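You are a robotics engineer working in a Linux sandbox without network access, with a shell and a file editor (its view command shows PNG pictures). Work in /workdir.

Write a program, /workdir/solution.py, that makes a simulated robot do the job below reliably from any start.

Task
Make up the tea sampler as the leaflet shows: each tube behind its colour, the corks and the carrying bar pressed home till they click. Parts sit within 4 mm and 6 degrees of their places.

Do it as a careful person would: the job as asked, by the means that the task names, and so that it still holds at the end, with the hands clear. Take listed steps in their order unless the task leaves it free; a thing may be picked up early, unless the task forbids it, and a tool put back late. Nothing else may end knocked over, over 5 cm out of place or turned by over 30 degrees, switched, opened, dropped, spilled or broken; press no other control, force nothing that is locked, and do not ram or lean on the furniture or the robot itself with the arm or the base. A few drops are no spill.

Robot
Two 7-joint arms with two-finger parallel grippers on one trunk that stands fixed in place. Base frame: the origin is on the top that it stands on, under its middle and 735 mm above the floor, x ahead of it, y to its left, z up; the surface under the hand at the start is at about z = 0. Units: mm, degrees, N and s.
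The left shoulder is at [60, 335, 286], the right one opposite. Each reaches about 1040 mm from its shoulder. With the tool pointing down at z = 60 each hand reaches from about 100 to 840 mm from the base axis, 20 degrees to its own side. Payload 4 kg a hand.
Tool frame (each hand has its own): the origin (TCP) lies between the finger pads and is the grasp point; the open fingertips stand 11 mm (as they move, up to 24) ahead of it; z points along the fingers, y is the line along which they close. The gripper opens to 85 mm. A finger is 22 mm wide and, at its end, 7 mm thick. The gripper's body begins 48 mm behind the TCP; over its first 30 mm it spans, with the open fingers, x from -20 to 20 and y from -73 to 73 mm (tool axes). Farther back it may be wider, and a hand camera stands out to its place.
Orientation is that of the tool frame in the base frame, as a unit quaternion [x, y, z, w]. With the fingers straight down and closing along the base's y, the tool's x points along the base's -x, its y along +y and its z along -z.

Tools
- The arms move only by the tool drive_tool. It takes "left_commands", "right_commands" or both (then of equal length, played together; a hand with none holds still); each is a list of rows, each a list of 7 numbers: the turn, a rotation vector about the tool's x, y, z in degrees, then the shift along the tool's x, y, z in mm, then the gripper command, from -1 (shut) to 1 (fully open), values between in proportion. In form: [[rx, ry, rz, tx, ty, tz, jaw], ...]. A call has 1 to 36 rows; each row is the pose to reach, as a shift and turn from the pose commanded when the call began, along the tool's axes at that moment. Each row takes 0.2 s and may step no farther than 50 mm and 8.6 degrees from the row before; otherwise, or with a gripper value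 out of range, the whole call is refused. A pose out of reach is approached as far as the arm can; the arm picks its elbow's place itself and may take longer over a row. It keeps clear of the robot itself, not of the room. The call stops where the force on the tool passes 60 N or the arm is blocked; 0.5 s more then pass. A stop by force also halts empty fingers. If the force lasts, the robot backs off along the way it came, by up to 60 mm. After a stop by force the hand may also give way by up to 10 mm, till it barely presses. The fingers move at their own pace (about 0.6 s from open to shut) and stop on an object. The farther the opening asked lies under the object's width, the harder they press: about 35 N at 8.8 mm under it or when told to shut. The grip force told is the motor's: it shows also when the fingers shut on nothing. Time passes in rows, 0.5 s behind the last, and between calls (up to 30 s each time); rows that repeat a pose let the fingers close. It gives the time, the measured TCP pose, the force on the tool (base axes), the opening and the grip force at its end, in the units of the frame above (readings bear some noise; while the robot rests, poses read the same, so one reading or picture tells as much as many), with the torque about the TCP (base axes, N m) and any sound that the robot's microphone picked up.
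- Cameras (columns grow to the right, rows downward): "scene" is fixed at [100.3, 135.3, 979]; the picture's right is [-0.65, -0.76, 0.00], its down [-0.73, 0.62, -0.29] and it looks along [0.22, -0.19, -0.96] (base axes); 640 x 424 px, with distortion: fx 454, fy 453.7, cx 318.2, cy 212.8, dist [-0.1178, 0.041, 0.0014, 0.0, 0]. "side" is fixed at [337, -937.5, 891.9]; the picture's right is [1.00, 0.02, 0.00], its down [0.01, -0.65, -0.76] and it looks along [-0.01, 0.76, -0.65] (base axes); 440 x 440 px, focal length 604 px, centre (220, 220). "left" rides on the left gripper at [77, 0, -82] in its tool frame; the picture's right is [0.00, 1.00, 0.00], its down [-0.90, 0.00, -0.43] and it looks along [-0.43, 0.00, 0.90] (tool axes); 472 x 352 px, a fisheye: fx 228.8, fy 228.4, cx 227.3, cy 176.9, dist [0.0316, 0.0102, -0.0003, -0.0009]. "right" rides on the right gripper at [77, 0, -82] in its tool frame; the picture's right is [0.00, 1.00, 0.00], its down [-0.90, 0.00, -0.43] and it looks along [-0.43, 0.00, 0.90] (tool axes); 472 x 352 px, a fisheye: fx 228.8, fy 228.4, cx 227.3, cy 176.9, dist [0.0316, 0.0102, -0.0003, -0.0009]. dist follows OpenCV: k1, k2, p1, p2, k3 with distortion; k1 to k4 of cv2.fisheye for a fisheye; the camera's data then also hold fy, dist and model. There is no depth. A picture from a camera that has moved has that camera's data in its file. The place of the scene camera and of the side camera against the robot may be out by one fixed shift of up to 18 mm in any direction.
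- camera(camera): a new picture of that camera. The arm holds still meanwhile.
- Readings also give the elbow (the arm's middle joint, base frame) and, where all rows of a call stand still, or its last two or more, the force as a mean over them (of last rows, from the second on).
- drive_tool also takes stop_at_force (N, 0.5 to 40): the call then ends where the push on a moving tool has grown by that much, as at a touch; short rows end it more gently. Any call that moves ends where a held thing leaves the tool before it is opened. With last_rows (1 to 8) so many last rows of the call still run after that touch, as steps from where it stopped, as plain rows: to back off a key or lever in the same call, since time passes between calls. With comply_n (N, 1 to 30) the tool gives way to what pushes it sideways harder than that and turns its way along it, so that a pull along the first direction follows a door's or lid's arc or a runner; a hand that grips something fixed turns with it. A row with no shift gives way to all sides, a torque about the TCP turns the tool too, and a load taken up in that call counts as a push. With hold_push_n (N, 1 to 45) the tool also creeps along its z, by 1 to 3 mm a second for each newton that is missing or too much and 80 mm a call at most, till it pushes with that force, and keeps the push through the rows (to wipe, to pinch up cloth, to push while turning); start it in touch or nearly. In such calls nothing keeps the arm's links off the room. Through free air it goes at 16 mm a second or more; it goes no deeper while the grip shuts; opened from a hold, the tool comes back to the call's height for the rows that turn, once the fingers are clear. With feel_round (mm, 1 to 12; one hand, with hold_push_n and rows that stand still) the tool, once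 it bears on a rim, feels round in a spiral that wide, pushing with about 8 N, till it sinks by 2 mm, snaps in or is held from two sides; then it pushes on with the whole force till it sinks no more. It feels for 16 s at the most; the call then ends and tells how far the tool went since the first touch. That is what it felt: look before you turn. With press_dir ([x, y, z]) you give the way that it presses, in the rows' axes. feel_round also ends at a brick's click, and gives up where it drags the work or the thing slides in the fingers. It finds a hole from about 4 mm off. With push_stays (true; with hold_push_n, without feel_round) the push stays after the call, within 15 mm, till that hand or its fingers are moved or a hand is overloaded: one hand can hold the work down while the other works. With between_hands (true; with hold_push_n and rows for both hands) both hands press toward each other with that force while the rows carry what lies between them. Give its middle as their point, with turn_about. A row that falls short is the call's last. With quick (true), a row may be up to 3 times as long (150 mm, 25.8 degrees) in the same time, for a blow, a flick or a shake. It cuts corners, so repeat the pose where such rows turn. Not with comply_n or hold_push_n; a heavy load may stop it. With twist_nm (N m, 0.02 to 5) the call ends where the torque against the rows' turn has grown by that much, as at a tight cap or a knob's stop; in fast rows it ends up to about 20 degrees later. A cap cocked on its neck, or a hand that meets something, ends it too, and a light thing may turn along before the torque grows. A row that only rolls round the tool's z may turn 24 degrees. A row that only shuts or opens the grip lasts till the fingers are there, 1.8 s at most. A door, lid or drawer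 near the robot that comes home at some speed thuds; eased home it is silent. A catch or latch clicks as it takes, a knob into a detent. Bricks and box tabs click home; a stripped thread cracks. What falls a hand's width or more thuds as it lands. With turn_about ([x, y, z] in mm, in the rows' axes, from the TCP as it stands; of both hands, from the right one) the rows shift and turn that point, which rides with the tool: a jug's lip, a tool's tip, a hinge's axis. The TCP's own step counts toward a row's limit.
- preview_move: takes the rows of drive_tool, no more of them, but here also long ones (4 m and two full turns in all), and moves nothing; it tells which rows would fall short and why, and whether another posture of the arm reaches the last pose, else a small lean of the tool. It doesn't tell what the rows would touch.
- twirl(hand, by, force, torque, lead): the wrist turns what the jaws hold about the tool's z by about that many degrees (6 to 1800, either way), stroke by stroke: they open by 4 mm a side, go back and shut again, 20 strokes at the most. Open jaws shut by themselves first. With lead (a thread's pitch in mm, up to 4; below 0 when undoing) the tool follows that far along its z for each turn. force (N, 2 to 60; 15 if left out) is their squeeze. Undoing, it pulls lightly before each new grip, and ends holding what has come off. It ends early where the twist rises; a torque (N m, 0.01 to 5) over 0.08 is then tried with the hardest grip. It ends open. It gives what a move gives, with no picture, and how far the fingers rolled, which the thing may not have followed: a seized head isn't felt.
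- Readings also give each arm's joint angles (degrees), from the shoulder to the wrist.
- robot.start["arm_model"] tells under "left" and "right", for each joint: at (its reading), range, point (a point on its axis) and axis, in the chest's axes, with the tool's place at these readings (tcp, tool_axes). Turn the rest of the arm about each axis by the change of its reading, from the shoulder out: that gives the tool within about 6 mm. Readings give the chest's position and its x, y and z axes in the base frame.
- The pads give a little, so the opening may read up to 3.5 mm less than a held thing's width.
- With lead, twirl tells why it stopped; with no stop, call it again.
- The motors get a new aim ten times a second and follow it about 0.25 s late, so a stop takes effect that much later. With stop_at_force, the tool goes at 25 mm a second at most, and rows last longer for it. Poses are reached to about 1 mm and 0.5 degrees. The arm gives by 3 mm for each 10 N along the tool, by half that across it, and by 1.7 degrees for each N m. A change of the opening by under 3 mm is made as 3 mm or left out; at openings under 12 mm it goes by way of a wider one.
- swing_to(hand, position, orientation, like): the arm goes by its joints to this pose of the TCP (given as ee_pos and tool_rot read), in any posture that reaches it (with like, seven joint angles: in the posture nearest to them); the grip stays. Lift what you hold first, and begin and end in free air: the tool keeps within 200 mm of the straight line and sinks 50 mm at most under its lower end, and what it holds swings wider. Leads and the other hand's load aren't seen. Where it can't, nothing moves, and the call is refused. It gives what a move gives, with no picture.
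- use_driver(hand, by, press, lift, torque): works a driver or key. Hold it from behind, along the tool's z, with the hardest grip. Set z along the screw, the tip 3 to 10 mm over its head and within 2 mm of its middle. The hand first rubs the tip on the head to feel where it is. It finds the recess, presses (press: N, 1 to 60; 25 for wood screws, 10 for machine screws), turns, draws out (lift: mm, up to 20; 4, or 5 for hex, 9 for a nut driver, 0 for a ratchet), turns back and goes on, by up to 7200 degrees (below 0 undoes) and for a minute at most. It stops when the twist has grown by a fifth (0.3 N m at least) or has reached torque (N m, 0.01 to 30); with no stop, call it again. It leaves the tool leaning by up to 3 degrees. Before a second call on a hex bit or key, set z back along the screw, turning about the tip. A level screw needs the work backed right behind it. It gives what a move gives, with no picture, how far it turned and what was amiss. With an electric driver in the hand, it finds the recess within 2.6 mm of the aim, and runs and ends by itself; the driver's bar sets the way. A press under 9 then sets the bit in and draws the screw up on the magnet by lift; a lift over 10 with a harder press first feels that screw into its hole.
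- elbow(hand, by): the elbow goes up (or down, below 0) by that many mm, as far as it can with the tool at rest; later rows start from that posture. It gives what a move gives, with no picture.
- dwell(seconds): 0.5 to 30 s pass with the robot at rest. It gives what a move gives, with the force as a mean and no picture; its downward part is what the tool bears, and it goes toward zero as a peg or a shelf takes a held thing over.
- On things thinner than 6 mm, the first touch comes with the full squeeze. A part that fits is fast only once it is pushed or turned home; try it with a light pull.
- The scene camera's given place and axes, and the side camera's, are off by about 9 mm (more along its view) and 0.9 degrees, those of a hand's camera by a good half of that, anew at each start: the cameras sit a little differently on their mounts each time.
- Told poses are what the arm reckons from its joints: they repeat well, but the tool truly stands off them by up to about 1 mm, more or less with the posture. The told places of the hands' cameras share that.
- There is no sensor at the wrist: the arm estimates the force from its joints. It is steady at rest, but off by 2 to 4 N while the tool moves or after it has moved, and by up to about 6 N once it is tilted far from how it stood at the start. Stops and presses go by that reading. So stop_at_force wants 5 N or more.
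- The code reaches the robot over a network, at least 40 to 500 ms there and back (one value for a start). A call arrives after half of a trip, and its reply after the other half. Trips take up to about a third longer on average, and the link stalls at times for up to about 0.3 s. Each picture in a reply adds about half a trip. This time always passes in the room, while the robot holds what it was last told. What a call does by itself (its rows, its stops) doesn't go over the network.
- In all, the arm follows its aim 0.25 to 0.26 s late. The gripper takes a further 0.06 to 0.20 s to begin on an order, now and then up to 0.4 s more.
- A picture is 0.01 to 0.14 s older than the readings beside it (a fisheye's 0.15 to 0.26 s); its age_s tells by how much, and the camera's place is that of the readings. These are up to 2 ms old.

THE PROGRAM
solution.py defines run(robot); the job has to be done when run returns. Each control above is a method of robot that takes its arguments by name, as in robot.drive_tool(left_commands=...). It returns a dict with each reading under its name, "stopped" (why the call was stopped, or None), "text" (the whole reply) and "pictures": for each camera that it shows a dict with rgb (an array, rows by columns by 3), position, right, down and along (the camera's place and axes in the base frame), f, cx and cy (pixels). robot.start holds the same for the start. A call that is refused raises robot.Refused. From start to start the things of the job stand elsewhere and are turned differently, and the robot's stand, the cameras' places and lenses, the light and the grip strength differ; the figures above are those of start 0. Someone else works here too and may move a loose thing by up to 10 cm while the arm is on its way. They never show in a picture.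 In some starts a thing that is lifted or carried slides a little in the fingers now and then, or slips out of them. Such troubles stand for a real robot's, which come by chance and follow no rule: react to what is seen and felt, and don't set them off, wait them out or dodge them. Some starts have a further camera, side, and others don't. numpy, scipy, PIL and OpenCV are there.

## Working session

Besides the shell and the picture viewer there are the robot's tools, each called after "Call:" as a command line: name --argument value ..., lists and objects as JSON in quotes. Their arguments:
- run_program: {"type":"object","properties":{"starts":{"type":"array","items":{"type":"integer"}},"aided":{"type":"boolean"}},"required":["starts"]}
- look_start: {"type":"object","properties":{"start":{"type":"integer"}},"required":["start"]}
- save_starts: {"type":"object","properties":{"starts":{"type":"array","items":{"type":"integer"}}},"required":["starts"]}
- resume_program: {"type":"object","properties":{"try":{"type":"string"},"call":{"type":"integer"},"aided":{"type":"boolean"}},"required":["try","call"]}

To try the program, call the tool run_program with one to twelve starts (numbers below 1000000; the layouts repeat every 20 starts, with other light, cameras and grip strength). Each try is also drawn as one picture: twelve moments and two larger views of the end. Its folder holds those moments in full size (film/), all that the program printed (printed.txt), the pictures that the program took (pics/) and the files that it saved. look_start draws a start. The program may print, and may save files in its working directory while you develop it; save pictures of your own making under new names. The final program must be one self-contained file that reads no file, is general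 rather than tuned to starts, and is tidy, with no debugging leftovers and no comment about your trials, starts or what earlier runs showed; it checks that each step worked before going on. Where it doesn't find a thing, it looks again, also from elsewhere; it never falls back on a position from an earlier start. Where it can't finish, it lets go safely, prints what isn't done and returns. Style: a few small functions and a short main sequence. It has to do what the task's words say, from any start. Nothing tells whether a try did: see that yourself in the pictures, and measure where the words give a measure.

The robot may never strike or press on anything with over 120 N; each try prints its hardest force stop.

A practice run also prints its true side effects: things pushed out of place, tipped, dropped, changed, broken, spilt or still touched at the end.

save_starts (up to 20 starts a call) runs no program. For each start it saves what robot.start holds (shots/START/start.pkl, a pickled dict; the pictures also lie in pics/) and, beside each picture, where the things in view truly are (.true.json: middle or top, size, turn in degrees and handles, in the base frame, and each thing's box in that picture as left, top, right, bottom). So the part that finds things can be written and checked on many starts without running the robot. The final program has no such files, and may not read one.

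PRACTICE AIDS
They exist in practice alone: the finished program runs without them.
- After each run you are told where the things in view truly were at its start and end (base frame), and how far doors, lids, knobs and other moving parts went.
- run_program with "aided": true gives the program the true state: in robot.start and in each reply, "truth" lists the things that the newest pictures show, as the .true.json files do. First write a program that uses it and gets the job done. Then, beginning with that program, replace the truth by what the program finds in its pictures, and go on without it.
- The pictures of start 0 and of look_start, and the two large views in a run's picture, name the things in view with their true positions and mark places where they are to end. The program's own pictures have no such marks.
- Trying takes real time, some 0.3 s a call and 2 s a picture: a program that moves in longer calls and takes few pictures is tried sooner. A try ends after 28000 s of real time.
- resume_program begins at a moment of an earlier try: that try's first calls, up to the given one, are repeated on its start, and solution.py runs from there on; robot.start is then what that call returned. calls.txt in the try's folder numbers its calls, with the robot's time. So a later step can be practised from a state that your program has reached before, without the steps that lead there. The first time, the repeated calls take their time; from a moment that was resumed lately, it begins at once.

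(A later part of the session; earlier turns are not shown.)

```bash
cd /workdir && ls && ls runs | tail -30 && cat build.sh && cat src/debug.py && cat summ.py res.py
```

```text
__pycache__
al.py
base.py
build.sh
cal.pkl
cal0.pkl
mont.py
o1.py
o2.py
o3.py
o4.py
o5.py
o6.py
o7.py
o8.py
o9.py
off.py
pics
res.py
runs
shots
solution.py
src
start0
summ.py
t1.py
t2.py
t3.py
truth.py
v
vis0.py
x.py
x1.py
008_start0
008_start1
008_start10
008_start16
008_start2
008_start3
008_start5
008_start8
009_start8
010_start8
011_start8
012_start0
012_start8
013_start0
013_start11
013_start16
013_start5
013_start6
013_start9
014_start9
015_start9
016_start9
017_start9
018_start9
019_start16
019_start17
019_start2
019_start4
019_start6
019_start9
#!/bin/bash
cd /workdir; if [ "$1" = final ]; then cp src/main.py solution.py; else cat src/main.py src/debug.py $2 > solution.py; fi; python3 -m py_compile solution.py


# ---- development logging (not part of the final program)
import pickle as _pk, inspect as _in, traceback as _tb
np.set_printoptions(precision=2,suppress=True,linewidth=200)
_log=open('log.txt','w'); _n=[0,0]; _truth=[None]
def _w(*a): print(*a,file=_log,flush=True)
def _six(p): return np.r_[p[:3,3],Rotation.from_matrix(p[:3,:3]).as_rotvec(degrees=True)]
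def _who():
    return [f.function for f in _in.stack(0)[2:] if f.function not in('call','push','look_at_rack','move','rise','travel','look','<genexpr>','_call','_look','_f','_move','swing')][0]
_c0=Hand.call
def _call(self,control,**a):
    _n[1]+=1
    r=_c0(self,control,**a); s=self.side
    if control=='camera':
        _truth[0]=r.get('truth'); return r
    extra=[l[:260].replace('the force on the tool changed by as much as was asked; the commanded pose now lies on the row\'s line, as far along as the tool got','touch') for l in r['text'].split('\n') if not l.startswith(('left_','right_','chest','time_s')) and 'joints allow a turn' not in l]
    g={k:v for k,v in a.items() if k in('stop_at_force','hold_push_n','feel_round')}
    _w(f"#{_n[1]} {r['time_s']} {s[0]} {_who()} {control if control!='drive_tool' else ''}",g or '',r[s+'_ee_pos'],'F',r[s+'_contact_force'],'w',r[s+'_grip_width'],r[s+'_gripper_force'],'el',np.round(r[s+'_elbow']).astype(int),'j',' '.join(f'{a:.0f}' for a in r[s+'_joint angles']),extra or '')
    return r
Hand.call=_call
_m0=Hand.move
def _move(self,goal=None,*a,**k):
    _m0(self,goal,*a,**k)
    if goal is not None and _who() in ('enter',): _w('       err',(self.pose-goal)[:3,3],change(goal,self.pose)[3:])
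Hand.move=_move
_l0=Hand.look
def _look(self):
    v=_l0(self); _n[0]+=1; name=f'{_n[0]:03d}_{self.side[0]}_{_who()}'
    _pk.dump(dict(pic=v.lens,p=v.hand[:3,3],camera=self.camera,mount=self.mount.copy(),width=self.width,rack=self.rack,truth=_truth[0],tints=self.label_tints),open(name+'.pkl','wb'))
    _w(f'#{_n[1]} PIC',name); return v
Hand.look=_look
def _wrap(name,show):
    f0=globals()[name]
    def _f(*a,**k):
        r=f0(*a,**k); _w('   ',name,show(r,*a,**k)); return r
    globals()[name]=_f
def _near(p):
    c=[t for t in (_truth[0] or []) if 'board' not in t['name'] and 'leaflet' not in t['name']]
    if not c: return ''
    t=min(c,key=lambda t:np.linalg.norm(np.array([*t['centre'][:2],t['foot_top_z'][1]])-p[:3,3]))
    return f"TRUE {t['name']} d {p[:3,3]-np.array([*t['centre'][:2],t['foot_top_z'][1]])} yaw {t['yaw']} tilt {t['tilt']}"
_wrap('locate',lambda r,v,o,around,*a,**k:f"{o.__name__} {_six(r[0])} score {r[1]:.2f} d {_six(between(around,r[0]))} {_near(r[0]) if o is not labels_outline else ''}")
_wrap('search',lambda r,v,o,*a,**k:' '.join(f"({p[0,3]:.0f},{p[1,3]:.0f}):{s:.2f}" for p,s in r) if len(r)>1 else '')
_s1=search
def search(v,o,around,span,turns=(0,),count=1,cell=1.0):
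    return (_s1 if count>1 else _s1.__closure__[0].cell_contents)(v,o,around,span,turns,count,cell=cell)
_wrap('calibrate',lambda r,h:f"{r} rack {_six(h.rack)} mount {h.mount}")
_wrap('pick',lambda r,h,part,p,g:f"{part.name} held {_six(r)}")
_wrap('see_held',lambda r,v,part,held:f"{part.name} slid {_six(between(held,r))}")
def _gaps(view,tube,label_tints):
    eye = between(tube, view.pose)[:2, 3]
    band = np.vstack([ring(0, z, 12.7, 40)[:, :3] for z in (-29, -33, -37)])
    band = band[band[:, :2] @ eye > 0.7 * 12.7 * np.linalg.norm(eye)]
    return np.percentile(np.linalg.norm(tints(view, carry(tube, band))[:, None] - label_tints, axis=2), 35, axis=0)
_wrap('slot_by_colour',lambda r,*a:f"{r} {_gaps(*a)}")
_wrap('enter',lambda r,h,part,held,place:f"{part.name} {r} off {between(level(place,part.entry_z+part.depth),h.pose@held)[:3,3]} clicked {h.clicked}")
_wrap('choose_grip',lambda r,h,part,p,*a:f'turn {heading(r):.0f} tilt {np.degrees(np.arcsin(-r[2,0])):.0f} reach {h.reach(grasp_of(part,p,r)):.0f}')
_wrap('press',lambda r,h:f'{r}')
_wrap('look_at_rack',lambda r,h,*a:f"rack {_six(h.rack)[[0,1,5]]} share {refine([r],labels_outline,h.rack,[3,3,0,0,0,.3])[1]:.2f}")
_wrap('is_in_place',lambda r,h,part,slot:f"{part.name} {slot} {r}")
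_p0=print
def print(*a,**k):
    _p0(*a,**k)
    if 'file' not in k: _w('PRINT',*a)
_r0=run
def run(robot):
    _pk.dump(dict(robot.start),open('start.pkl','wb'))
    _r0(robot)
import sys,re
for run in sys.argv[1:]:
    L=open(run+'/log.txt').read().split('\n')
    ev=[]
    for l in L:
        if l.startswith('PRINT') and 'made up' not in l: ev.append(l[6:70])
        elif ' enter ' in l and not l.startswith('#') and ' False off' in l: ev.append('RIM '+l.split('enter ')[1].split(' False')[0]+l.split('off')[1].split('clicked')[0].replace('  ',' '))
        elif 'see_held' in l and not l.startswith('#'):
            v=[float(x) for x in l.split('[')[1].split(']')[0].split()]
            if abs(v[2])>2.2 or max(map(abs,v))>2.5: ev.append('SLID '+l.split('see_held ')[1].split(' slid')[0]+str([round(x,1) for x in v]))
        elif 'press False' in l: ev.append('NOCLICK')
        elif 'is_in_place' in l and l.endswith('False'): ev.append(l.strip())
        elif 'calibrate False' in l: ev.append('CALFAIL')
        elif l.startswith('#') and ('thud' in l or 'left the tool' in l or 'out of reach' in l or 'blocked' in l or 'passed' in l): ev.append(' '.join(l.split()[:4])+' '+l[l.index('[',l.index(' j ')):][:70])
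        elif l.startswith('#') and ' refind_rack ' in l and 'PIC' not in l: ev.append('REFIND')
    print(run.split('/')[-1],'|'.join(ev))

def _resume(robot,folder,pkl):
    st=_pk.load(open(folder+'/start.pkl','rb')); d=_pk.load(open(folder+'/'+pkl,'rb'))
    now=robot.start
    class R:
        Refused=robot.Refused; start=st
        def __getattr__(s,k): return getattr(robot,k)
    r=R(); hands=Hand(r,'left',90),Hand(r,'right',-90)
    for h in hands:
        h.reply=now; h.aim=h.pose; h.adrift=False; h.rack=d['rack']; h.posture=h.joints
    h=hands[0 if '_l_' in pkl else 1]; h.mount[:]=d['mount']; h.label_tints=d['tints']; h.opening=h.width
    if now[h.side+'_gripper_force']>10 and h.width>5: h.opening=0; h.held_width=h.width
    return hands
```

```bash
cd /workdir && sed -n 312,345p src/main.py; cat runs/019_start17/log.txt | cut -c1-260 | sed -n 30,110p
```

```text
    def move(self, goal=None, opening=None, step=40.0, rest=1, **guard):
        """Goes straight to a pose. With a guard it may end at a touch; else it has to arrive."""
        goal = self.aim if goal is None else goal
        if opening is not None:
            self.opening, self.held_width = opening, None
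        way = np.roll(change(self.aim @ self.TOOL, goal @ self.TOOL), 3)
        count = int(np.ceil(max(1, np.linalg.norm(way[:3]) / 7.5, np.linalg.norm(way[3:]) / step)))
        rows = [[*(way * min(1, k / count)).tolist(), self.opening / 42.5 - 1] for k in range(1, count + rest + 1)]
        self.reply = self.call("drive_tool", **{self.side + "_commands": rows}, **guard)
        self.clicked |= any(word in self.reply["text"].partition("heard:")[2] for word in ("snap", "click"))
        stopped = self.reply["stopped"]
        short = not self.adrift and np.linalg.norm((self.pose - goal)[:3, 3]) > 6
        self.adrift |= bool(stopped or short or "hold_push_n" in guard)
        self.aim = self.pose if self.adrift else goal
        if self.held_width and (self.width < self.held_width - 3 or "left the tool" in (stopped or "")):
            self.held_width = None
            raise Setback("it slipped from the fingers")
        if not guard and (stopped or short):
            raise Setback(stopped or f"the {self.side} arm fell short")

    def push(self, force, **more):
        """Presses straight down, however the hand is tilted."""
        down = -(self.aim @ self.TOOL)[2, :3]
        self.move(rest=5, hold_push_n=force, press_dir=down.tolist(), **more)

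    def swing(self, goal):
        """Goes to a pose by the joints, which sets the arm's aim anew and, if the hand is empty, its posture."""
        tool = goal @ self.TOOL
        self.reply = self.call("swing_to", hand=self.side, position=tool[:3, 3].tolist(),
                               orientation=Rotation.from_matrix(tool[:3, :3]).as_quat().tolist(),
                               like=self.joints if self.held_width else self.posture)
        self.aim, self.adrift = goal, False

    def rise(self, z):
#21 43.3 r calibrate   [418.2, -55.8, 199.7] F [-0.2, 0.7, 0.2] w 85.2 0.1 el [ 263 -288  652] j 14 30 -36 94 19 63 35 
#22 PIC 008_r_calibrate
    locate labels_outline [420.6  -53.88  31.57   0.14   0.02  -0.21] score 0.91 d [ 2.97  1.47 -1.43  0.14  0.02 -0.41] 
    calibrate True rack [419.7  -53.67  33.     0.     0.    -0.08] mount [-0.92  0.89 -1.13  0.12  0.03 -0.14]
#23 46.9 r find   [379.6, -53.4, 240.0] F [0.4, -0.8, -1.3] w 85.2 0.1 el [ 283 -338  643] j 0 33 -64 95 30 72 110 
#24 PIC 009_r_find
#25 50.2 r find   [379.7, -53.6, 240.0] F [0.4, -0.3, 0.3] w 85.2 0.1 el [ 225 -298  671] j 13 24 -39 95 16 67 33 
#26 PIC 010_r_find
    search (310,-54):0.79 (308,-12):0.56 (310,-97):0.55 (310,-141):0.48
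    choose_grip turn -90 tilt -0 reach 379
#27 53.0 r inspect   [309.8, -53.3, 200.2] F [0.7, 0.3, 0.3] w 53.2 0.0 el [ 201 -293  680] j 17 21 -40 108 16 57 26 
#28 PIC 011_r_inspect
#29 54.8 r inspect   [309.6, -28.4, 79.6] F [0.4, -0.4, 0.8] w 53.2 0.1 el [ 275 -224  632] j 28 35 -32 114 29 39 12 
#30 PIC 012_r_inspect
    locate plate_outline [309.93 -53.31  26.55   1.06  -0.04  -0.05] score 0.82 d [ 0.24  0.22  1.55  1.06 -0.04  0.03] TRUE hole plate d [-1.07  0.69  1.55] yaw -90.0 tilt 0
#31 56.4 r pick   [309.6, -53.3, 61.7] F [0.9, 0.1, -1.1] w 53.2 0.0 el [ 280 -228  630] j 26 36 -30 118 31 34 12 
#32 58.4 r pick  {'stop_at_force': 8} [309.8, -52.9, 35.5] F [0.0, 0.1, 0.9] w 53.2 0.2 el [ 291 -209  616] j 29 39 -26 119 34 30 9 
#33 60.3 r pick   [309.8, -53.0, 35.5] F [-0.3, 0.1, 1.4] w 44.0 37.6 el [ 291 -209  616] j 29 39 -26 119 34 30 9 
#34 61.5 r pick   [310.1, -53.2, 65.8] F [0.2, 0.5, -1.2] w 44.0 37.9 el [ 278 -231  632] j 26 35 -30 118 30 35 12 
    pick hole plate held [ 0.27  0.   -8.95  0.25  0.13 90.11]
#35 63.0 r line_up   [309.8, -53.5, 200.4] F [0.1, -0.3, 0.2] w 0.0 25.4 el [ 203 -296  680] j 16 21 -41 108 16 57 25 ['heard: thud', 'stopped in row 5 (right hand): the held thing left the tool; the commanded pose is now the measured one']
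PRINT hole plate: it slipped from the fingers
#36 64.5 r is_in_place swing_to  [309.6, -53.7, 200.5] F [0.0, -0.2, -0.2] w 0.0 30.3 el [ 177 -277  687] j 27 18 -26 108 9 56 32 
#37 65.9 r is_in_place   [419.8, -53.8, 229.7] F [0.3, 1.0, -0.3] w 0.0 30.3 el [ 230 -270  666] j 21 26 -24 91 11 66 42 
#38 PIC 013_r_is_in_place
    look_at_rack rack [419.5  -53.25  -0.16] share 0.82
    locate plate_outline [417.92 -52.98  75.     0.     0.    -0.16] score 0.09 d [-1.57  0.27  0.    0.    0.    0.  ] TRUE sampler rack d [  4.92   1.02 -74.  ] yaw -90.0 tilt 0
#39 67.2 r is_in_place   [404.8, -33.6, 230.0] F [-0.2, -1.2, 0.0] w 0.0 30.7 el [ 228 -261  666] j 24 26 -24 90 11 66 39 
#40 PIC 014_r_is_in_place
    look_at_rack rack [419.11 -53.5   -0.36] share 0.80
    locate plate_outline [417.29 -50.53  75.     0.     0.    -0.36] score 0.14 d [-1.84  2.96  0.    0.    0.    0.  ] TRUE sampler rack d [  4.29   3.47 -74.  ] yaw -90.0 tilt 0
    is_in_place hole plate 0 False
#41 70.6 r find   [348.3, -102.9, 260.4] F [0.8, 1.1, -0.1] w 85.2 0.0 el [ 177 -337  690] j 0 17 -48 102 13 67 127 
#42 PIC 015_r_find
#43 74.2 r find   [348.7, -102.8, 259.6] F [0.1, 0.9, -0.2] w 85.2 0.1 el [ 152 -314  696] j 14 13 -30 103 7 66 44 
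#44 PIC 016_r_find
    search (338,-53):0.66 (338,-11):0.49 (337,-96):0.44 (422,-52):0.42
    choose_grip turn -90 tilt -0 reach 398
#45 76.8 r inspect   [337.5, -53.1, 199.7] F [-0.1, -0.5, -0.3] w 53.2 0.0 el [ 201 -279  679] j 22 21 -30 105 12 57 32 
#46 PIC 017_r_inspect
#47 78.5 r inspect   [337.3, -27.9, 80.0] F [0.1, -0.6, -0.1] w 53.2 0.1 el [ 267 -213  633] j 31 35 -24 111 21 39 22 
#48 PIC 018_r_inspect
    locate plate_outline [338.24 -54.19  21.18  -0.1    0.02  -0.28] score 0.67 d [ 0.63 -1.2  -3.82 -0.1   0.02  0.09] TRUE hole plate d [-0.76 -0.19 -9.82] yaw -90.0 tilt 19
#49 80.1 r pick   [337.8, -54.8, 58.4] F [-0.1, 0.4, -0.1] w 53.2 0.1 el [ 275 -217  629] j 29 36 -22 115 24 33 22 
#50 81.5 r pick  {'stop_at_force': 8} [339.0, -54.3, 52.6] F [-1.4, -0.9, -1.1] w 53.2 0.0 el [ 278 -213  627] j 30 36 -21 116 24 32 22 ['stopped in row 4 (right hand): touch']
PRINT hole plate: the fingers didn't get down to it
#51 83.1 r find   [338.3, -54.2, 199.9] F [0.2, -0.1, -1.0] w 53.2 0.1 el [ 201 -281  679] j 22 21 -31 105 13 57 32 
#52 84.0 r find swing_to  [338.3, -54.3, 199.8] F [0.2, -0.5, -0.9] w 53.2 0.1 el [ 198 -278  680] j 23 21 -29 105 12 57 33 
#53 87.4 r find   [409.4, -3.6, 279.6] F [0.2, -0.5, -0.8] w 85.2 0.0 el [ 276 -284  644] j 14 32 -50 79 24 79 116 
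#54 PIC 019_r_find
#55 91.0 r find   [409.7, -3.1, 280.3] F [-0.1, -0.6, -1.4] w 85.2 0.0 el [ 233 -253  662] j 26 27 -27 79 12 77 36 
#56 PIC 020_r_find
    search (338,-53):0.69 (336,-11):0.53 (337,-96):0.45 (337,31):0.38
    choose_grip turn -90 tilt -0 reach 398
#57 93.8 r inspect   [337.6, -52.6, 200.4] F [-0.2, -0.1, -1.2] w 53.2 0.1 el [ 197 -277  680] j 24 21 -28 105 12 57 33 
#58 PIC 021_r_inspect
#59 95.6 r inspect   [337.8, -28.4, 79.8] F [0.8, -0.9, -0.2] w 53.2 0.1 el [ 265 -211  634] j 32 34 -22 111 20 39 23 
#60 PIC 022_r_inspect
    locate plate_outline [338.15 -54.47  20.84   0.06   0.01  -0.2 ] score 0.66 d [ 0.55 -1.48 -4.16  0.06  0.01  0.16] TRUE hole plate d [ -0.85  -0.47 -10.16] yaw -90.0 tilt 19
#61 97.1 r pick   [337.7, -54.0, 58.5] F [-0.8, 0.3, -0.3] w 53.2 0.1 el [ 273 -215  630] j 30 35 -21 115 22 33 24 
#62 98.4 r pick  {'stop_at_force': 8} [338.8, -54.5, 52.3] F [-1.9, 0.6, 1.1] w 53.2 0.1 el [ 276 -211  627] j 30 36 -20 116 23 32 23 ['stopped in row 4 (right hand): touch']
PRINT hole plate: the fingers didn't get down to it
#63 100.0 r find   [338.7, -54.4, 200.3] F [0.4, -1.9, -1.4] w 53.2 0.1 el [ 199 -279  680] j 23 21 -29 105 12 57 33 
#64 100.9 r find swing_to  [338.6, -54.5, 200.1] F [0.4, -1.9, -1.4] w 53.2 0.0 el [ 199 -279  680] j 23 21 -29 105 12 57 33 
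#65 104.3 r find   [378.9, -53.0, 239.8] F [-0.4, -0.2, -1.7] w 85.2 0.1 el [ 250 -318  661] j 6 28 -51 95 23 69 117 
#66 PIC 023_r_find
#67 107.9 r find   [379.0, -53.4, 240.0] F [0.4, -0.2, -1.5] w 85.2 0.0 el [ 206 -283  678] j 20 22 -29 95 12 66 38 
#68 PIC 024_r_find
    search (338,-53):0.67 (338,-11):0.50 (337,-95):0.43 (422,-55):0.42
    choose_grip turn -90 tilt -0 reach 398
#69 110.6 r inspect   [337.7, -52.9, 200.3] F [0.9, 0.0, 0.1] w 53.2 0.2 el [ 198 -278  680] j 23 21 -29 105 12 57 32 
#70 PIC 025_r_inspect
#71 112.3 r inspect   [336.9, -28.4, 79.5] F [0.6, 0.7, -0.2] w 53.2 0.0 el [ 267 -214  633] j 31 35 -23 111 21 39 23 
#72 PIC 026_r_inspect
    locate plate_outline [337.95 -54.3   19.45  -0.03   0.01  -0.2 ] score 0.66 d [ 0.34 -1.31 -5.55 -0.03  0.01  0.16] TRUE hole plate d [ -1.05  -0.3  -11.55] yaw -90.0 tilt 19
#73 113.9 r pick   [337.6, -54.5, 58.4] F [0.1, 0.3, -0.8] w 53.2 0.0 el [ 275 -218  630] j 29 36 -22 116 23 33 23 
#74 115.3 r pick  {'stop_at_force': 8} [337.3, -53.7, 51.8] F [-1.7, -0.1, 0.7] w 52.8 0.0 el [ 278 -213  626] j 30 36 -21 116 24 32 23 ['stopped in row 4 (right hand): touch']
PRINT hole plate: the fingers didn't get down to it
#75 116.9 r find   [337.7, -53.9, 200.1] F [0.0, -0.4, -1.0] w 53.2 0.0 el [ 201 -281  679] j 22 21 -30 105 12 57 33 
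#76 117.8 r find swing_to  [337.6, -54.0, 199.9] F [0.5, -0.1, -0.2] w 53.2 0.1 el [ 197 -278  680] j 23 21 -28 105 11 57 34 
#77 121.0 r find   [349.2, -103.5, 259.9] F [-1.2, -0.1, -1.0] w 85.2 0.1 el [ 181 -341  689] j -2 18 -51 102 14 67 126 
```

View /workdir/start0/pics/000_scene.png

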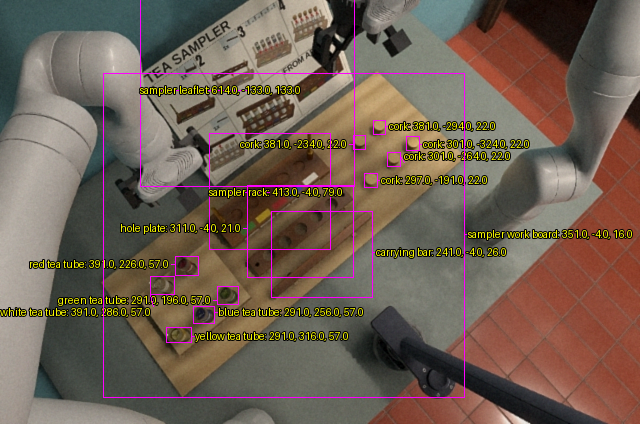

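Call:
run_program --starts '[7,12,13,14,15,18,19,21,23,25,28,37]' --aided true

```text
start 7: the program ran to its end; ended at 544 s after 345 calls; force stops 0; side effects: none; picture: runs/020_start7/film.png
truly, at the start (base frame, mm): hole plate middle [311.0, -4.0, 21.0], turned -90.0 degrees; green tea tube middle [291.0, 196.0, 57.0], turned -90.0 degrees; yellow tea tube middle [291.0, 316.0, 57.0], turned -90.0 degrees; red tea tube middle [391.0, 226.0, 57.0], turned -90.0 degrees; blue tea tube middle [291.0, 256.0, 57.0], turned -90.0 degrees; white tea tube middle [391.0, 286.0, 57.0], turned -90.0 degrees; cork middle [303.0, -187.0, 22.0], turned -71.0 degrees; cork middle [320.0, -257.0, 22.0], turned -145.0 degrees; cork middle [301.0, -324.0, 22.0], turned -90.0 degrees; cork middle [381.0, -234.0, 22.0], turned -90.0 degrees; cork middle [381.0, -294.0, 22.0], turned -90.0 degrees; carrying bar middle [241.0, -4.0, 26.0], turned -90.0 degrees; sampler work board middle [351.0, -4.0, 16.0], turned -90.0 degrees; sampler rack middle [413.0, -4.0, 79.0], turned -90.0 degrees; sampler leaflet middle [616.0, -124.0, 133.0], turned -90.0 degrees
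truly, at the end (base frame, mm): hole plate middle [422.0, -3.0, 71.0], turned -90.0 degrees; green tea tube middle [422.0, 82.0, 75.0], turned -90.0 degrees; yellow tea tube middle [422.0, 39.0, 75.0], turned -90.0 degrees; red tea tube middle [422.0, -4.0, 75.0], turned -90.0 degrees; blue tea tube middle [422.0, -47.0, 75.0], turned -90.0 degrees; white tea tube middle [422.0, -90.0, 75.0], turned -90.0 degrees; cork middle [422.0, -47.0, 123.0], turned -71.0 degrees; cork middle [422.0, -4.0, 123.0], turned -145.0 degrees; cork middle [422.0, 82.0, 123.0], turned -90.0 degrees; cork middle [422.0, -90.0, 123.0], turned -90.0 degrees; cork middle [422.0, 39.0, 123.0], turned -90.0 degrees; carrying bar middle [421.0, -4.0, 147.0], turned -90.0 degrees; sampler leaflet middle [616.0, -124.0, 133.0], turned -90.0 degrees; sampler work board middle [351.0, -4.0, 16.0], turned -90.0 degrees; sampler rack middle [414.0, -4.0, 79.0], turned -90.0 degrees
The tea sampler is made up.

start 12: the program ran to its end; ended at 600 s after 367 calls; force stops 0; side effects: none; picture: runs/020_start12/film.png
truly, at the start (base frame, mm): hole plate middle [311.0, -4.0, 21.0], turned -90.0 degrees; green tea tube middle [291.0, 196.0, 57.0], turned -90.0 degrees; yellow tea tube middle [291.0, 316.0, 57.0], turned -90.0 degrees; red tea tube middle [391.0, 226.0, 57.0], turned -90.0 degrees; blue tea tube middle [291.0, 256.0, 57.0], turned -90.0 degrees; white tea tube middle [391.0, 286.0, 57.0], turned -90.0 degrees; cork middle [301.0, -204.0, 22.0], turned -90.0 degrees; cork middle [301.0, -264.0, 22.0], turned -90.0 degrees; cork middle [288.0, -308.0, 22.0], turned 1.0 degrees; cork middle [381.0, -234.0, 22.0], turned -90.0 degrees; cork middle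 [381.0, -294.0, 22.0], turned -90.0 degrees; carrying bar middle [241.0, -4.0, 26.0], turned -90.0 degrees; sampler rack middle [413.0, -4.0, 79.0], turned -90.0 degrees; sampler leaflet middle [623.0, -101.0, 133.0], turned -89.0 degrees; sampler work board middle [351.0, -4.0, 16.0], turned -90.0 degrees
truly, at the end (base frame, mm): hole plate middle [422.0, -4.0, 71.0], turned -90.0 degrees; green tea tube middle [421.0, 82.0, 75.0], turned -90.0 degrees; yellow tea tube middle [421.0, 39.0, 75.0], turned -90.0 degrees; red tea tube middle [421.0, -4.0, 75.0], turned -90.0 degrees; blue tea tube middle [421.0, -47.0, 75.0], turned -90.0 degrees; white tea tube middle [422.0, -90.0, 75.0], turned -90.0 degrees; cork middle [421.0, -47.0, 123.0], turned -90.0 degrees; cork middle [421.0, 39.0, 123.0], turned -149.0 degrees; cork middle [421.0, 82.0, 123.0], turned -59.0 degrees; cork middle [422.0, -90.0, 123.0], turned -90.0 degrees; cork middle [421.0, -4.0, 123.0], turned -90.0 degrees; carrying bar middle [421.0, -4.0, 147.0], turned -90.0 degrees; sampler leaflet middle [623.0, -101.0, 133.0], turned -89.0 degrees; sampler work board middle [351.0, -4.0, 16.0], turned -90.0 degrees; sampler rack middle [414.0, -4.0, 79.0], turned -90.0 degrees
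cork: none is in sight
The tea sampler is made up.

start 13: the program ran to its end; ended at 625 s after 416 calls; force stops 0; side effects: none; picture: runs/020_start13/film.png
truly, at the start (base frame, mm): hole plate middle [311.0, -4.0, 21.0], turned -90.0 degrees; green tea tube middle [291.0, 196.0, 57.0], turned -90.0 degrees; yellow tea tube middle [291.0, 316.0, 57.0], turned -90.0 degrees; red tea tube middle [391.0, 226.0, 57.0], turned -90.0 degrees; blue tea tube middle [291.0, 256.0, 57.0], turned -90.0 degrees; white tea tube middle [391.0, 286.0, 57.0], turned -90.0 degrees; cork middle [301.0, -204.0, 22.0], turned -90.0 degrees; cork middle [301.0, -264.0, 22.0], turned -90.0 degrees; cork middle [282.0, -326.0, 22.0], turned 99.0 degrees; cork middle [381.0, -234.0, 22.0], turned -90.0 degrees; cork middle [365.0, -289.0, 22.0], turned -10.0 degrees; carrying bar middle [241.0, -4.0, 26.0], turned -90.0 degrees; sampler rack middle [413.0, -4.0, 79.0], turned -90.0 degrees; sampler leaflet middle [627.0, -129.0, 133.0], turned -90.0 degrees; sampler work board middle [351.0, -4.0, 16.0], turned -90.0 degrees
truly, at the end (base frame, mm): hole plate middle [422.0, -4.0, 71.0], turned -90.0 degrees; green tea tube middle [421.0, 82.0, 75.0], turned -90.0 degrees; yellow tea tube middle [422.0, 39.0, 75.0], turned -90.0 degrees; red tea tube middle [422.0, -4.0, 75.0], turned -90.0 degrees; blue tea tube middle [422.0, -47.0, 75.0], turned -90.0 degrees; white tea tube middle [422.0, -90.0, 75.0], turned -90.0 degrees; cork middle [422.0, -47.0, 123.0], turned -90.0 degrees; cork middle [422.0, -4.0, 123.0], turned -90.0 degrees; cork middle [421.0, 82.0, 123.0], turned 33.0 degrees; cork middle [422.0, -90.0, 123.0], turned -90.0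 degrees; cork middle [422.0, 39.0, 123.0], turned -10.0 degrees; carrying bar middle [421.0, -4.0, 147.0], turned -90.0 degrees; sampler leaflet middle [627.0, -129.0, 133.0], turned -90.0 degrees; sampler work board middle [351.0, -4.0, 16.0], turned -90.0 degrees; sampler rack middle [414.0, -4.0, 79.0], turned -90.0 degrees
cork: it doesn't go in
The tea sampler is made up.

start 14: the program ran to its end; ended at 571 s after 370 calls; force stops 0; side effects: none; picture: runs/020_start14/film.png
truly, at the start (base frame, mm): hole plate middle [311.0, -54.0, 21.0], turned -90.0 degrees; green tea tube middle [291.0, 146.0, 57.0], turned -90.0 degrees; yellow tea tube middle [291.0, 266.0, 57.0], turned -90.0 degrees; red tea tube middle [391.0, 176.0, 57.0], turned -90.0 degrees; blue tea tube middle [291.0, 206.0, 57.0], turned -90.0 degrees; white tea tube middle [391.0, 236.0, 57.0], turned -90.0 degrees; cork middle [291.0, -247.0, 22.0], turned -4.0 degrees; cork middle [301.0, -314.0, 22.0], turned -90.0 degrees; cork middle [301.0, -374.0, 22.0], turned -90.0 degrees; cork middle [381.0, -284.0, 22.0], turned -90.0 degrees; cork middle [381.0, -344.0, 22.0], turned -90.0 degrees; carrying bar middle [241.0, -54.0, 26.0], turned -90.0 degrees; sampler leaflet middle [618.0, -156.0, 133.0], turned -91.0 degrees; sampler work board middle [351.0, -54.0, 16.0], turned -90.0 degrees; sampler rack middle [413.0, -54.0, 79.0], turned -90.0 degrees
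truly, at the end (base frame, mm): hole plate middle [422.0, -53.0, 71.0], turned -90.0 degrees; green tea tube middle [422.0, 32.0, 75.0], turned -91.0 degrees; yellow tea tube middle [421.0, -11.0, 75.0], turned -90.0 degrees; red tea tube middle [421.0, -53.0, 75.0], turned -90.0 degrees; blue tea tube middle [422.0, -97.0, 75.0], turned -90.0 degrees; white tea tube middle [422.0, -139.0, 75.0], turned -90.0 degrees; cork middle [422.0, -139.0, 123.0], turned -4.0 degrees; cork middle [421.0, -53.0, 123.0], turned -90.0 degrees; cork middle [422.0, 32.0, 123.0], turned -90.0 degrees; cork middle [422.0, -97.0, 123.0], turned -90.0 degrees; cork middle [421.0, -11.0, 123.0], turned -69.0 degrees; carrying bar middle [421.0, -54.0, 147.0], turned -90.0 degrees; sampler leaflet middle [618.0, -156.0, 133.0], turned -91.0 degrees; sampler work board middle [351.0, -54.0, 16.0], turned -90.0 degrees; sampler rack middle [414.0, -54.0, 79.0], turned -90.0 degrees
The tea sampler is made up.

start 15: the program ran to its end; ended at 527 s after 354 calls; force stops 0; side effects: none; picture: runs/020_start15/film.png
truly, at the start (base frame, mm): hole plate middle [311.0, -4.0, 21.0], turned -90.0 degrees; green tea tube middle [291.0, 196.0, 57.0], turned -90.0 degrees; yellow tea tube middle [291.0, 316.0, 57.0], turned -90.0 degrees; red tea tube middle [391.0, 226.0, 57.0], turned -90.0 degrees; blue tea tube middle [291.0, 256.0, 57.0], turned -90.0 degrees; white tea tube middle [391.0, 286.0, 57.0], turned -90.0 degrees; cork middle [301.0, -204.0, 22.0], turned -90.0 degrees; cork middle [301.0, -264.0, 22.0], turned -90.0 degrees; cork middle [306.0, -337.0, 22.0], turned 35.0 degrees; cork middle [381.0, -234.0, 22.0], turned -90.0 degrees; cork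 middle [381.0, -294.0, 22.0], turned -90.0 degrees; carrying bar middle [241.0, -4.0, 26.0], turned -90.0 degrees; sampler leaflet middle [624.0, -124.0, 133.0], turned -88.0 degrees; sampler rack middle [413.0, -4.0, 79.0], turned -90.0 degrees; sampler work board middle [351.0, -4.0, 16.0], turned -90.0 degrees
truly, at the end (base frame, mm): hole plate middle [422.0, -3.0, 71.0], turned -90.0 degrees; green tea tube middle [421.0, 82.0, 75.0], turned -90.0 degrees; yellow tea tube middle [421.0, 39.0, 75.0], turned -90.0 degrees; red tea tube middle [422.0, -4.0, 75.0], turned -90.0 degrees; blue tea tube middle [422.0, -46.0, 75.0], turned -90.0 degrees; white tea tube middle [421.0, -90.0, 75.0], turned -90.0 degrees; cork middle [421.0, -90.0, 123.0], turned -90.0 degrees; cork middle [422.0, -46.0, 123.0], turned -60.0 degrees; cork middle [421.0, 82.0, 123.0], turned 35.0 degrees; cork middle [422.0, -4.0, 123.0], turned -118.0 degrees; cork middle [421.0, 39.0, 123.0], turned -90.0 degrees; carrying bar middle [421.0, -4.0, 147.0], turned -90.0 degrees; sampler leaflet middle [624.0, -124.0, 133.0], turned -88.0 degrees; sampler work board middle [351.0, -4.0, 16.0], turned -90.0 degrees; sampler rack middle [414.0, -4.0, 79.0], turned -90.0 degrees
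cork: the fingers missed it
The tea sampler is made up.

start 18: the program ran to its end; ended at 544 s after 347 calls; force stops 0; side effects: none; picture: runs/020_start18/film.png
truly, at the start (base frame, mm): hole plate middle [311.0, -4.0, 21.0], turned -90.0 degrees; green tea tube middle [291.0, 196.0, 57.0], turned -90.0 degrees; yellow tea tube middle [291.0, 316.0, 57.0], turned -90.0 degrees; red tea tube middle [391.0, 226.0, 57.0], turned -90.0 degrees; blue tea tube middle [291.0, 256.0, 57.0], turned -90.0 degrees; white tea tube middle [391.0, 286.0, 57.0], turned -90.0 degrees; cork middle [301.0, -204.0, 22.0], turned -90.0 degrees; cork middle [301.0, -264.0, 22.0], turned -90.0 degrees; cork middle [311.0, -334.0, 22.0], turned -151.0 degrees; cork middle [381.0, -234.0, 22.0], turned -90.0 degrees; cork middle [390.0, -296.0, 22.0], turned 145.0 degrees; carrying bar middle [241.0, -4.0, 26.0], turned -90.0 degrees; sampler rack middle [413.0, -4.0, 79.0], turned -90.0 degrees; sampler work board middle [351.0, -4.0, 16.0], turned -90.0 degrees; sampler leaflet middle [622.0, -141.0, 133.0], turned -88.0 degrees
truly, at the end (base frame, mm): hole plate middle [422.0, -4.0, 71.0], turned -90.0 degrees; green tea tube middle [422.0, 82.0, 75.0], turned -90.0 degrees; yellow tea tube middle [422.0, 39.0, 75.0], turned -90.0 degrees; red tea tube middle [422.0, -4.0, 75.0], turned -90.0 degrees; blue tea tube middle [422.0, -47.0, 75.0], turned -90.0 degrees; white tea tube middle [422.0, -90.0, 75.0], turned -90.0 degrees; cork middle [422.0, -90.0, 123.0], turned -90.0 degrees; cork middle [422.0, -4.0, 123.0], turned -90.0 degrees; cork middle [422.0, 82.0, 123.0], turned -152.0 degrees; cork middle [422.0, -47.0, 123.0], turned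 -90.0 degrees; cork middle [422.0, 39.0, 123.0], turned 148.0 degrees; carrying bar middle [421.0, -4.0, 147.0], turned -90.0 degrees; sampler leaflet middle [622.0, -141.0, 133.0], turned -88.0 degrees; sampler work board middle [351.0, -4.0, 16.0], turned -90.0 degrees; sampler rack middle [414.0, -4.0, 79.0], turned -90.0 degrees
The tea sampler is made up.

start 19: the program ran to its end; ended at 541 s after 356 calls; force stops 0; side effects: none; picture: runs/020_start19/film.png
truly, at the start (base frame, mm): hole plate middle [311.0, -54.0, 21.0], turned -90.0 degrees; green tea tube middle [291.0, 146.0, 57.0], turned -90.0 degrees; yellow tea tube middle [291.0, 266.0, 57.0], turned -90.0 degrees; red tea tube middle [391.0, 176.0, 57.0], turned -90.0 degrees; blue tea tube middle [291.0, 206.0, 57.0], turned -90.0 degrees; white tea tube middle [391.0, 236.0, 57.0], turned -90.0 degrees; cork middle [289.0, -274.0, 22.0], turned 90.0 degrees; cork middle [301.0, -314.0, 22.0], turned -90.0 degrees; cork middle [301.0, -374.0, 22.0], turned -90.0 degrees; cork middle [381.0, -284.0, 22.0], turned -90.0 degrees; cork middle [387.0, -334.0, 22.0], turned -59.0 degrees; carrying bar middle [241.0, -54.0, 26.0], turned -90.0 degrees; sampler rack middle [414.0, -54.0, 79.0], turned -90.0 degrees; sampler leaflet middle [626.0, -197.0, 133.0], turned -89.0 degrees; sampler work board middle [351.0, -54.0, 16.0], turned -90.0 degrees
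truly, at the end (base frame, mm): hole plate middle [421.0, -53.0, 71.0], turned -90.0 degrees; green tea tube middle [421.0, 32.0, 75.0], turned -90.0 degrees; yellow tea tube middle [420.0, -10.0, 75.0], turned -90.0 degrees; red tea tube middle [421.0, -54.0, 75.0], turned -90.0 degrees; blue tea tube middle [422.0, -96.0, 75.0], turned -90.0 degrees; white tea tube middle [421.0, -139.0, 75.0], turned -90.0 degrees; cork middle [422.0, -96.0, 123.0], turned 61.0 degrees; cork middle [421.0, 32.0, 123.0], turned -89.0 degrees; cork middle [420.0, -10.0, 123.0], turned -90.0 degrees; cork middle [421.0, -139.0, 123.0], turned -90.0 degrees; cork middle [421.0, -54.0, 123.0], turned -59.0 degrees; carrying bar middle [421.0, -54.0, 147.0], turned -90.0 degrees; sampler leaflet middle [626.0, -197.0, 133.0], turned -89.0 degrees; sampler work board middle [351.0, -54.0, 16.0], turned -90.0 degrees; sampler rack middle [414.0, -54.0, 79.0], turned -90.0 degrees
The tea sampler is made up.

start 21: the program ran to its end; ended at 653 s after 343 calls; force stops 0; side effects: none; picture: runs/020_start21/film.png
truly, at the start (base frame, mm): hole plate middle [317.0, 30.0, 21.0], turned -82.0 degrees; green tea tube middle [291.0, 246.0, 57.0], turned -90.0 degrees; yellow tea tube middle [291.0, 366.0, 57.0], turned -90.0 degrees; red tea tube middle [391.0, 276.0, 57.0], turned -90.0 degrees; blue tea tube middle [291.0, 306.0, 57.0], turned -90.0 degrees; white tea tube middle [391.0, 336.0, 57.0], turned -90.0 degrees; cork middle [315.0, -146.0, 22.0], turned -95.0 degrees; cork middle [301.0, -214.0, 22.0], turned -90.0 degrees; cork middle [301.0, -274.0, 22.0], turned -90.0 degrees; cork middle [381.0, -184.0, 22.0], turned -90.0 degrees;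 cork middle [381.0, -244.0, 22.0], turned -90.0 degrees; carrying bar middle [241.0, 46.0, 26.0], turned -90.0 degrees; sampler rack middle [414.0, 46.0, 79.0], turned -90.0 degrees; sampler work board middle [351.0, 46.0, 16.0], turned -90.0 degrees; sampler leaflet middle [627.0, -57.0, 133.0], turned -90.0 degrees
truly, at the end (base frame, mm): hole plate middle [422.0, 47.0, 71.0], turned -90.0 degrees; green tea tube middle [421.0, 132.0, 75.0], turned -90.0 degrees; yellow tea tube middle [421.0, 89.0, 75.0], turned -90.0 degrees; red tea tube middle [422.0, 46.0, 75.0], turned -90.0 degrees; blue tea tube middle [422.0, 3.0, 75.0], turned -90.0 degrees; white tea tube middle [422.0, -40.0, 75.0], turned -90.0 degrees; cork middle [422.0, 3.0, 123.0], turned -96.0 degrees; cork middle [421.0, 89.0, 123.0], turned -90.0 degrees; cork middle [421.0, 132.0, 123.0], turned -90.0 degrees; cork middle [422.0, -40.0, 123.0], turned -90.0 degrees; cork middle [422.0, 46.0, 123.0], turned -90.0 degrees; carrying bar middle [421.0, 46.0, 147.0], turned -90.0 degrees; sampler leaflet middle [627.0, -57.0, 133.0], turned -90.0 degrees; sampler work board middle [351.0, 46.0, 16.0], turned -90.0 degrees; sampler rack middle [414.0, 46.0, 79.0], turned -90.0 degrees
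The tea sampler is made up.

start 23: the program ran to its end; ended at 512 s after 342 calls; force stops 0; side effects: none; picture: runs/020_start23/film.png
truly, at the start (base frame, mm): hole plate middle [308.0, 21.0, 21.0], turned -98.0 degrees; green tea tube middle [291.0, 196.0, 57.0], turned -90.0 degrees; yellow tea tube middle [291.0, 316.0, 57.0], turned -90.0 degrees; red tea tube middle [391.0, 226.0, 57.0], turned -90.0 degrees; blue tea tube middle [291.0, 256.0, 57.0], turned -90.0 degrees; white tea tube middle [391.0, 286.0, 57.0], turned -90.0 degrees; cork middle [319.0, -193.0, 22.0], turned -76.0 degrees; cork middle [315.0, -255.0, 22.0], turned 52.0 degrees; cork middle [301.0, -324.0, 22.0], turned -90.0 degrees; cork middle [381.0, -234.0, 22.0], turned -90.0 degrees; cork middle [381.0, -294.0, 22.0], turned -90.0 degrees; carrying bar middle [241.0, -4.0, 26.0], turned -90.0 degrees; sampler leaflet middle [620.0, -163.0, 133.0], turned -89.0 degrees; sampler rack middle [413.0, -4.0, 79.0], turned -90.0 degrees; sampler work board middle [351.0, -4.0, 16.0], turned -90.0 degrees
truly, at the end (base frame, mm): hole plate middle [422.0, -4.0, 71.0], turned -90.0 degrees; green tea tube middle [421.0, 82.0, 75.0], turned -90.0 degrees; yellow tea tube middle [421.0, 39.0, 75.0], turned -90.0 degrees; red tea tube middle [421.0, -4.0, 75.0], turned -90.0 degrees; blue tea tube middle [422.0, -47.0, 75.0], turned -90.0 degrees; white tea tube middle [422.0, -90.0, 75.0], turned -90.0 degrees; cork middle [422.0, -47.0, 123.0], turned -76.0 degrees; cork middle [421.0, -4.0, 123.0], turned 52.0 degrees; cork middle [421.0, 39.0, 123.0], turned -90.0 degrees; cork middle [422.0, -90.0, 123.0], turned -90.0 degrees; cork middle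 [421.0, 82.0, 123.0], turned -90.0 degrees; carrying bar middle [421.0, -4.0, 147.0], turned -90.0 degrees; sampler leaflet middle [620.0, -163.0, 133.0], turned -89.0 degrees; sampler work board middle [351.0, -4.0, 16.0], turned -90.0 degrees; sampler rack middle [414.0, -4.0, 79.0], turned -90.0 degrees
The tea sampler is made up.

start 25: the program ran to its end; ended at 542 s after 350 calls; force stops 0; side effects: none; picture: runs/020_start25/film.png
truly, at the start (base frame, mm): hole plate middle [330.0, 9.0, 18.0], turned -89.0 degrees; green tea tube middle [291.0, 246.0, 57.0], turned -90.0 degrees; yellow tea tube middle [291.0, 366.0, 57.0], turned -90.0 degrees; red tea tube middle [391.0, 276.0, 57.0], turned -90.0 degrees; blue tea tube middle [291.0, 306.0, 57.0], turned -90.0 degrees; white tea tube middle [391.0, 336.0, 57.0], turned -90.0 degrees; cork middle [292.0, -160.0, 22.0], turned 127.0 degrees; cork middle [301.0, -214.0, 22.0], turned -90.0 degrees; cork middle [283.0, -269.0, 22.0], turned 51.0 degrees; cork middle [381.0, -184.0, 22.0], turned -90.0 degrees; cork middle [381.0, -244.0, 22.0], turned -90.0 degrees; carrying bar middle [241.0, 46.0, 26.0], turned -90.0 degrees; sampler leaflet middle [623.0, -84.0, 133.0], turned -89.0 degrees; sampler work board middle [351.0, 46.0, 16.0], turned -90.0 degrees; sampler rack middle [414.0, 46.0, 79.0], turned -90.0 degrees
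truly, at the end (base frame, mm): hole plate middle [421.0, 47.0, 71.0], turned -90.0 degrees; green tea tube middle [422.0, 132.0, 75.0], turned -90.0 degrees; yellow tea tube middle [422.0, 89.0, 75.0], turned -90.0 degrees; red tea tube middle [422.0, 47.0, 75.0], turned -90.0 degrees; blue tea tube middle [421.0, 3.0, 75.0], turned -90.0 degrees; white tea tube middle [421.0, -40.0, 75.0], turned -90.0 degrees; cork middle [421.0, 3.0, 123.0], turned 127.0 degrees; cork middle [422.0, 89.0, 123.0], turned -90.0 degrees; cork middle [422.0, 132.0, 123.0], turned -9.0 degrees; cork middle [421.0, -40.0, 123.0], turned -90.0 degrees; cork middle [422.0, 47.0, 123.0], turned -90.0 degrees; carrying bar middle [421.0, 46.0, 147.0], turned -90.0 degrees; sampler leaflet middle [623.0, -84.0, 133.0], turned -89.0 degrees; sampler work board middle [351.0, 46.0, 16.0], turned -90.0 degrees; sampler rack middle [414.0, 46.0, 79.0], turned -90.0 degrees
cork: none is in sight
The tea sampler is made up.

start 28: the program ran to its end; ended at 286 s after 186 calls; force stops 0; side effects: none; picture: runs/020_start28/film.png
truly, at the start (base frame, mm): hole plate middle [261.0, 63.0, 21.0], turned 99.0 degrees; green tea tube middle [241.0, 246.0, 57.0], turned -90.0 degrees; yellow tea tube middle [241.0, 366.0, 57.0], turned -90.0 degrees; red tea tube middle [341.0, 276.0, 57.0], turned -90.0 degrees; blue tea tube middle [241.0, 306.0, 57.0], turned -90.0 degrees; white tea tube middle [341.0, 336.0, 57.0], turned -90.0 degrees; cork middle [251.0, -154.0, 22.0], turned -90.0 degrees; cork middle [251.0, -214.0, 22.0], turned -90.0 degrees; cork middle [251.0, -274.0, 22.0], turned -90.0 degrees; cork middle [331.0, -184.0, 22.0], turned -90.0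 degrees; cork middle [331.0, -244.0, 22.0], turned -90.0 degrees; carrying bar middle [191.0, 46.0, 26.0], turned -90.0 degrees; sampler leaflet middle [567.0, -100.0, 133.0], turned -91.0 degrees; sampler rack middle [364.0, 46.0, 79.0], turned -90.0 degrees; sampler work board middle [301.0, 46.0, 16.0], turned -90.0 degrees
truly, at the end (base frame, mm): hole plate middle [371.0, 46.0, 71.0], turned 90.0 degrees; green tea tube middle [371.0, 133.0, 75.0], turned -90.0 degrees; yellow tea tube middle [371.0, 89.0, 75.0], turned -90.0 degrees; red tea tube middle [370.0, 46.0, 75.0], turned -90.0 degrees; blue tea tube middle [370.0, 2.0, 75.0], turned -90.0 degrees; white tea tube middle [370.0, -41.0, 75.0], turned -90.0 degrees; cork middle [251.0, -154.0, 22.0], turned -90.0 degrees; cork middle [251.0, -214.0, 22.0], turned -90.0 degrees; cork middle [251.0, -274.0, 22.0], turned -90.0 degrees; cork middle [331.0, -184.0, 22.0], turned -90.0 degrees; cork middle [331.0, -244.0, 22.0], turned -90.0 degrees; carrying bar middle [191.0, 46.0, 26.0], turned -90.0 degrees; sampler leaflet middle [567.0, -100.0, 133.0], turned -91.0 degrees; sampler work board middle [301.0, 46.0, 16.0], turned -90.0 degrees; sampler rack middle [363.0, 46.0, 79.0], turned -90.0 degrees
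Stopped (stopped in row 14 (left hand): the arm was blocked (upper arm on something outside); the commanded pose is now the measured one). Not done: cork, carrying bar.

start 37: the program ran to its end; ended at 506 s after 338 calls; force stops 0; side effects: none; picture: runs/020_start37/film.png
truly, at the start (base frame, mm): hole plate middle [311.0, -54.0, 21.0], turned -90.0 degrees; green tea tube middle [291.0, 146.0, 57.0], turned -90.0 degrees; yellow tea tube middle [291.0, 266.0, 57.0], turned -90.0 degrees; red tea tube middle [391.0, 176.0, 57.0], turned -90.0 degrees; blue tea tube middle [291.0, 206.0, 57.0], turned -90.0 degrees; white tea tube middle [391.0, 236.0, 57.0], turned -90.0 degrees; cork middle [301.0, -254.0, 22.0], turned -90.0 degrees; cork middle [301.0, -314.0, 22.0], turned -90.0 degrees; cork middle [319.0, -392.0, 22.0], turned 149.0 degrees; cork middle [397.0, -282.0, 22.0], turned 87.0 degrees; cork middle [388.0, -356.0, 22.0], turned -132.0 degrees; carrying bar middle [241.0, -54.0, 26.0], turned -90.0 degrees; sampler leaflet middle [629.0, -171.0, 133.0], turned -89.0 degrees; sampler rack middle [413.0, -54.0, 79.0], turned -90.0 degrees; sampler work board middle [351.0, -54.0, 16.0], turned -90.0 degrees
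truly, at the end (base frame, mm): hole plate middle [421.0, -54.0, 71.0], turned -90.0 degrees; green tea tube middle [421.0, 32.0, 75.0], turned -90.0 degrees; yellow tea tube middle [421.0, -11.0, 75.0], turned -90.0 degrees; red tea tube middle [421.0, -54.0, 75.0], turned -90.0 degrees; blue tea tube middle [421.0, -97.0, 75.0], turned -90.0 degrees; white tea tube middle [422.0, -140.0, 75.0], turned -90.0 degrees; cork middle [422.0, -140.0, 123.0], turned -90.0 degrees; cork middle [421.0, -11.0, 123.0], turned -120.0 degrees; cork middle [421.0, 32.0, 123.0], turned 150.0 degrees; cork middle [421.0, -97.0, 123.0], turned 57.0 degrees; cork middle [421.0, -54.0, 123.0], turned -133.0 degrees; carrying bar middle [421.0, -54.0, 147.0], turned -90.0 degrees; sampler leaflet middle [629.0, -171.0, 133.0], turned -89.0 degrees; sampler work board middle [351.0, -54.0, 16.0], turned -90.0 degrees; sampler rack middle [413.0, -54.0, 79.0], turned -90.0 degrees
The tea sampler is made up.
```

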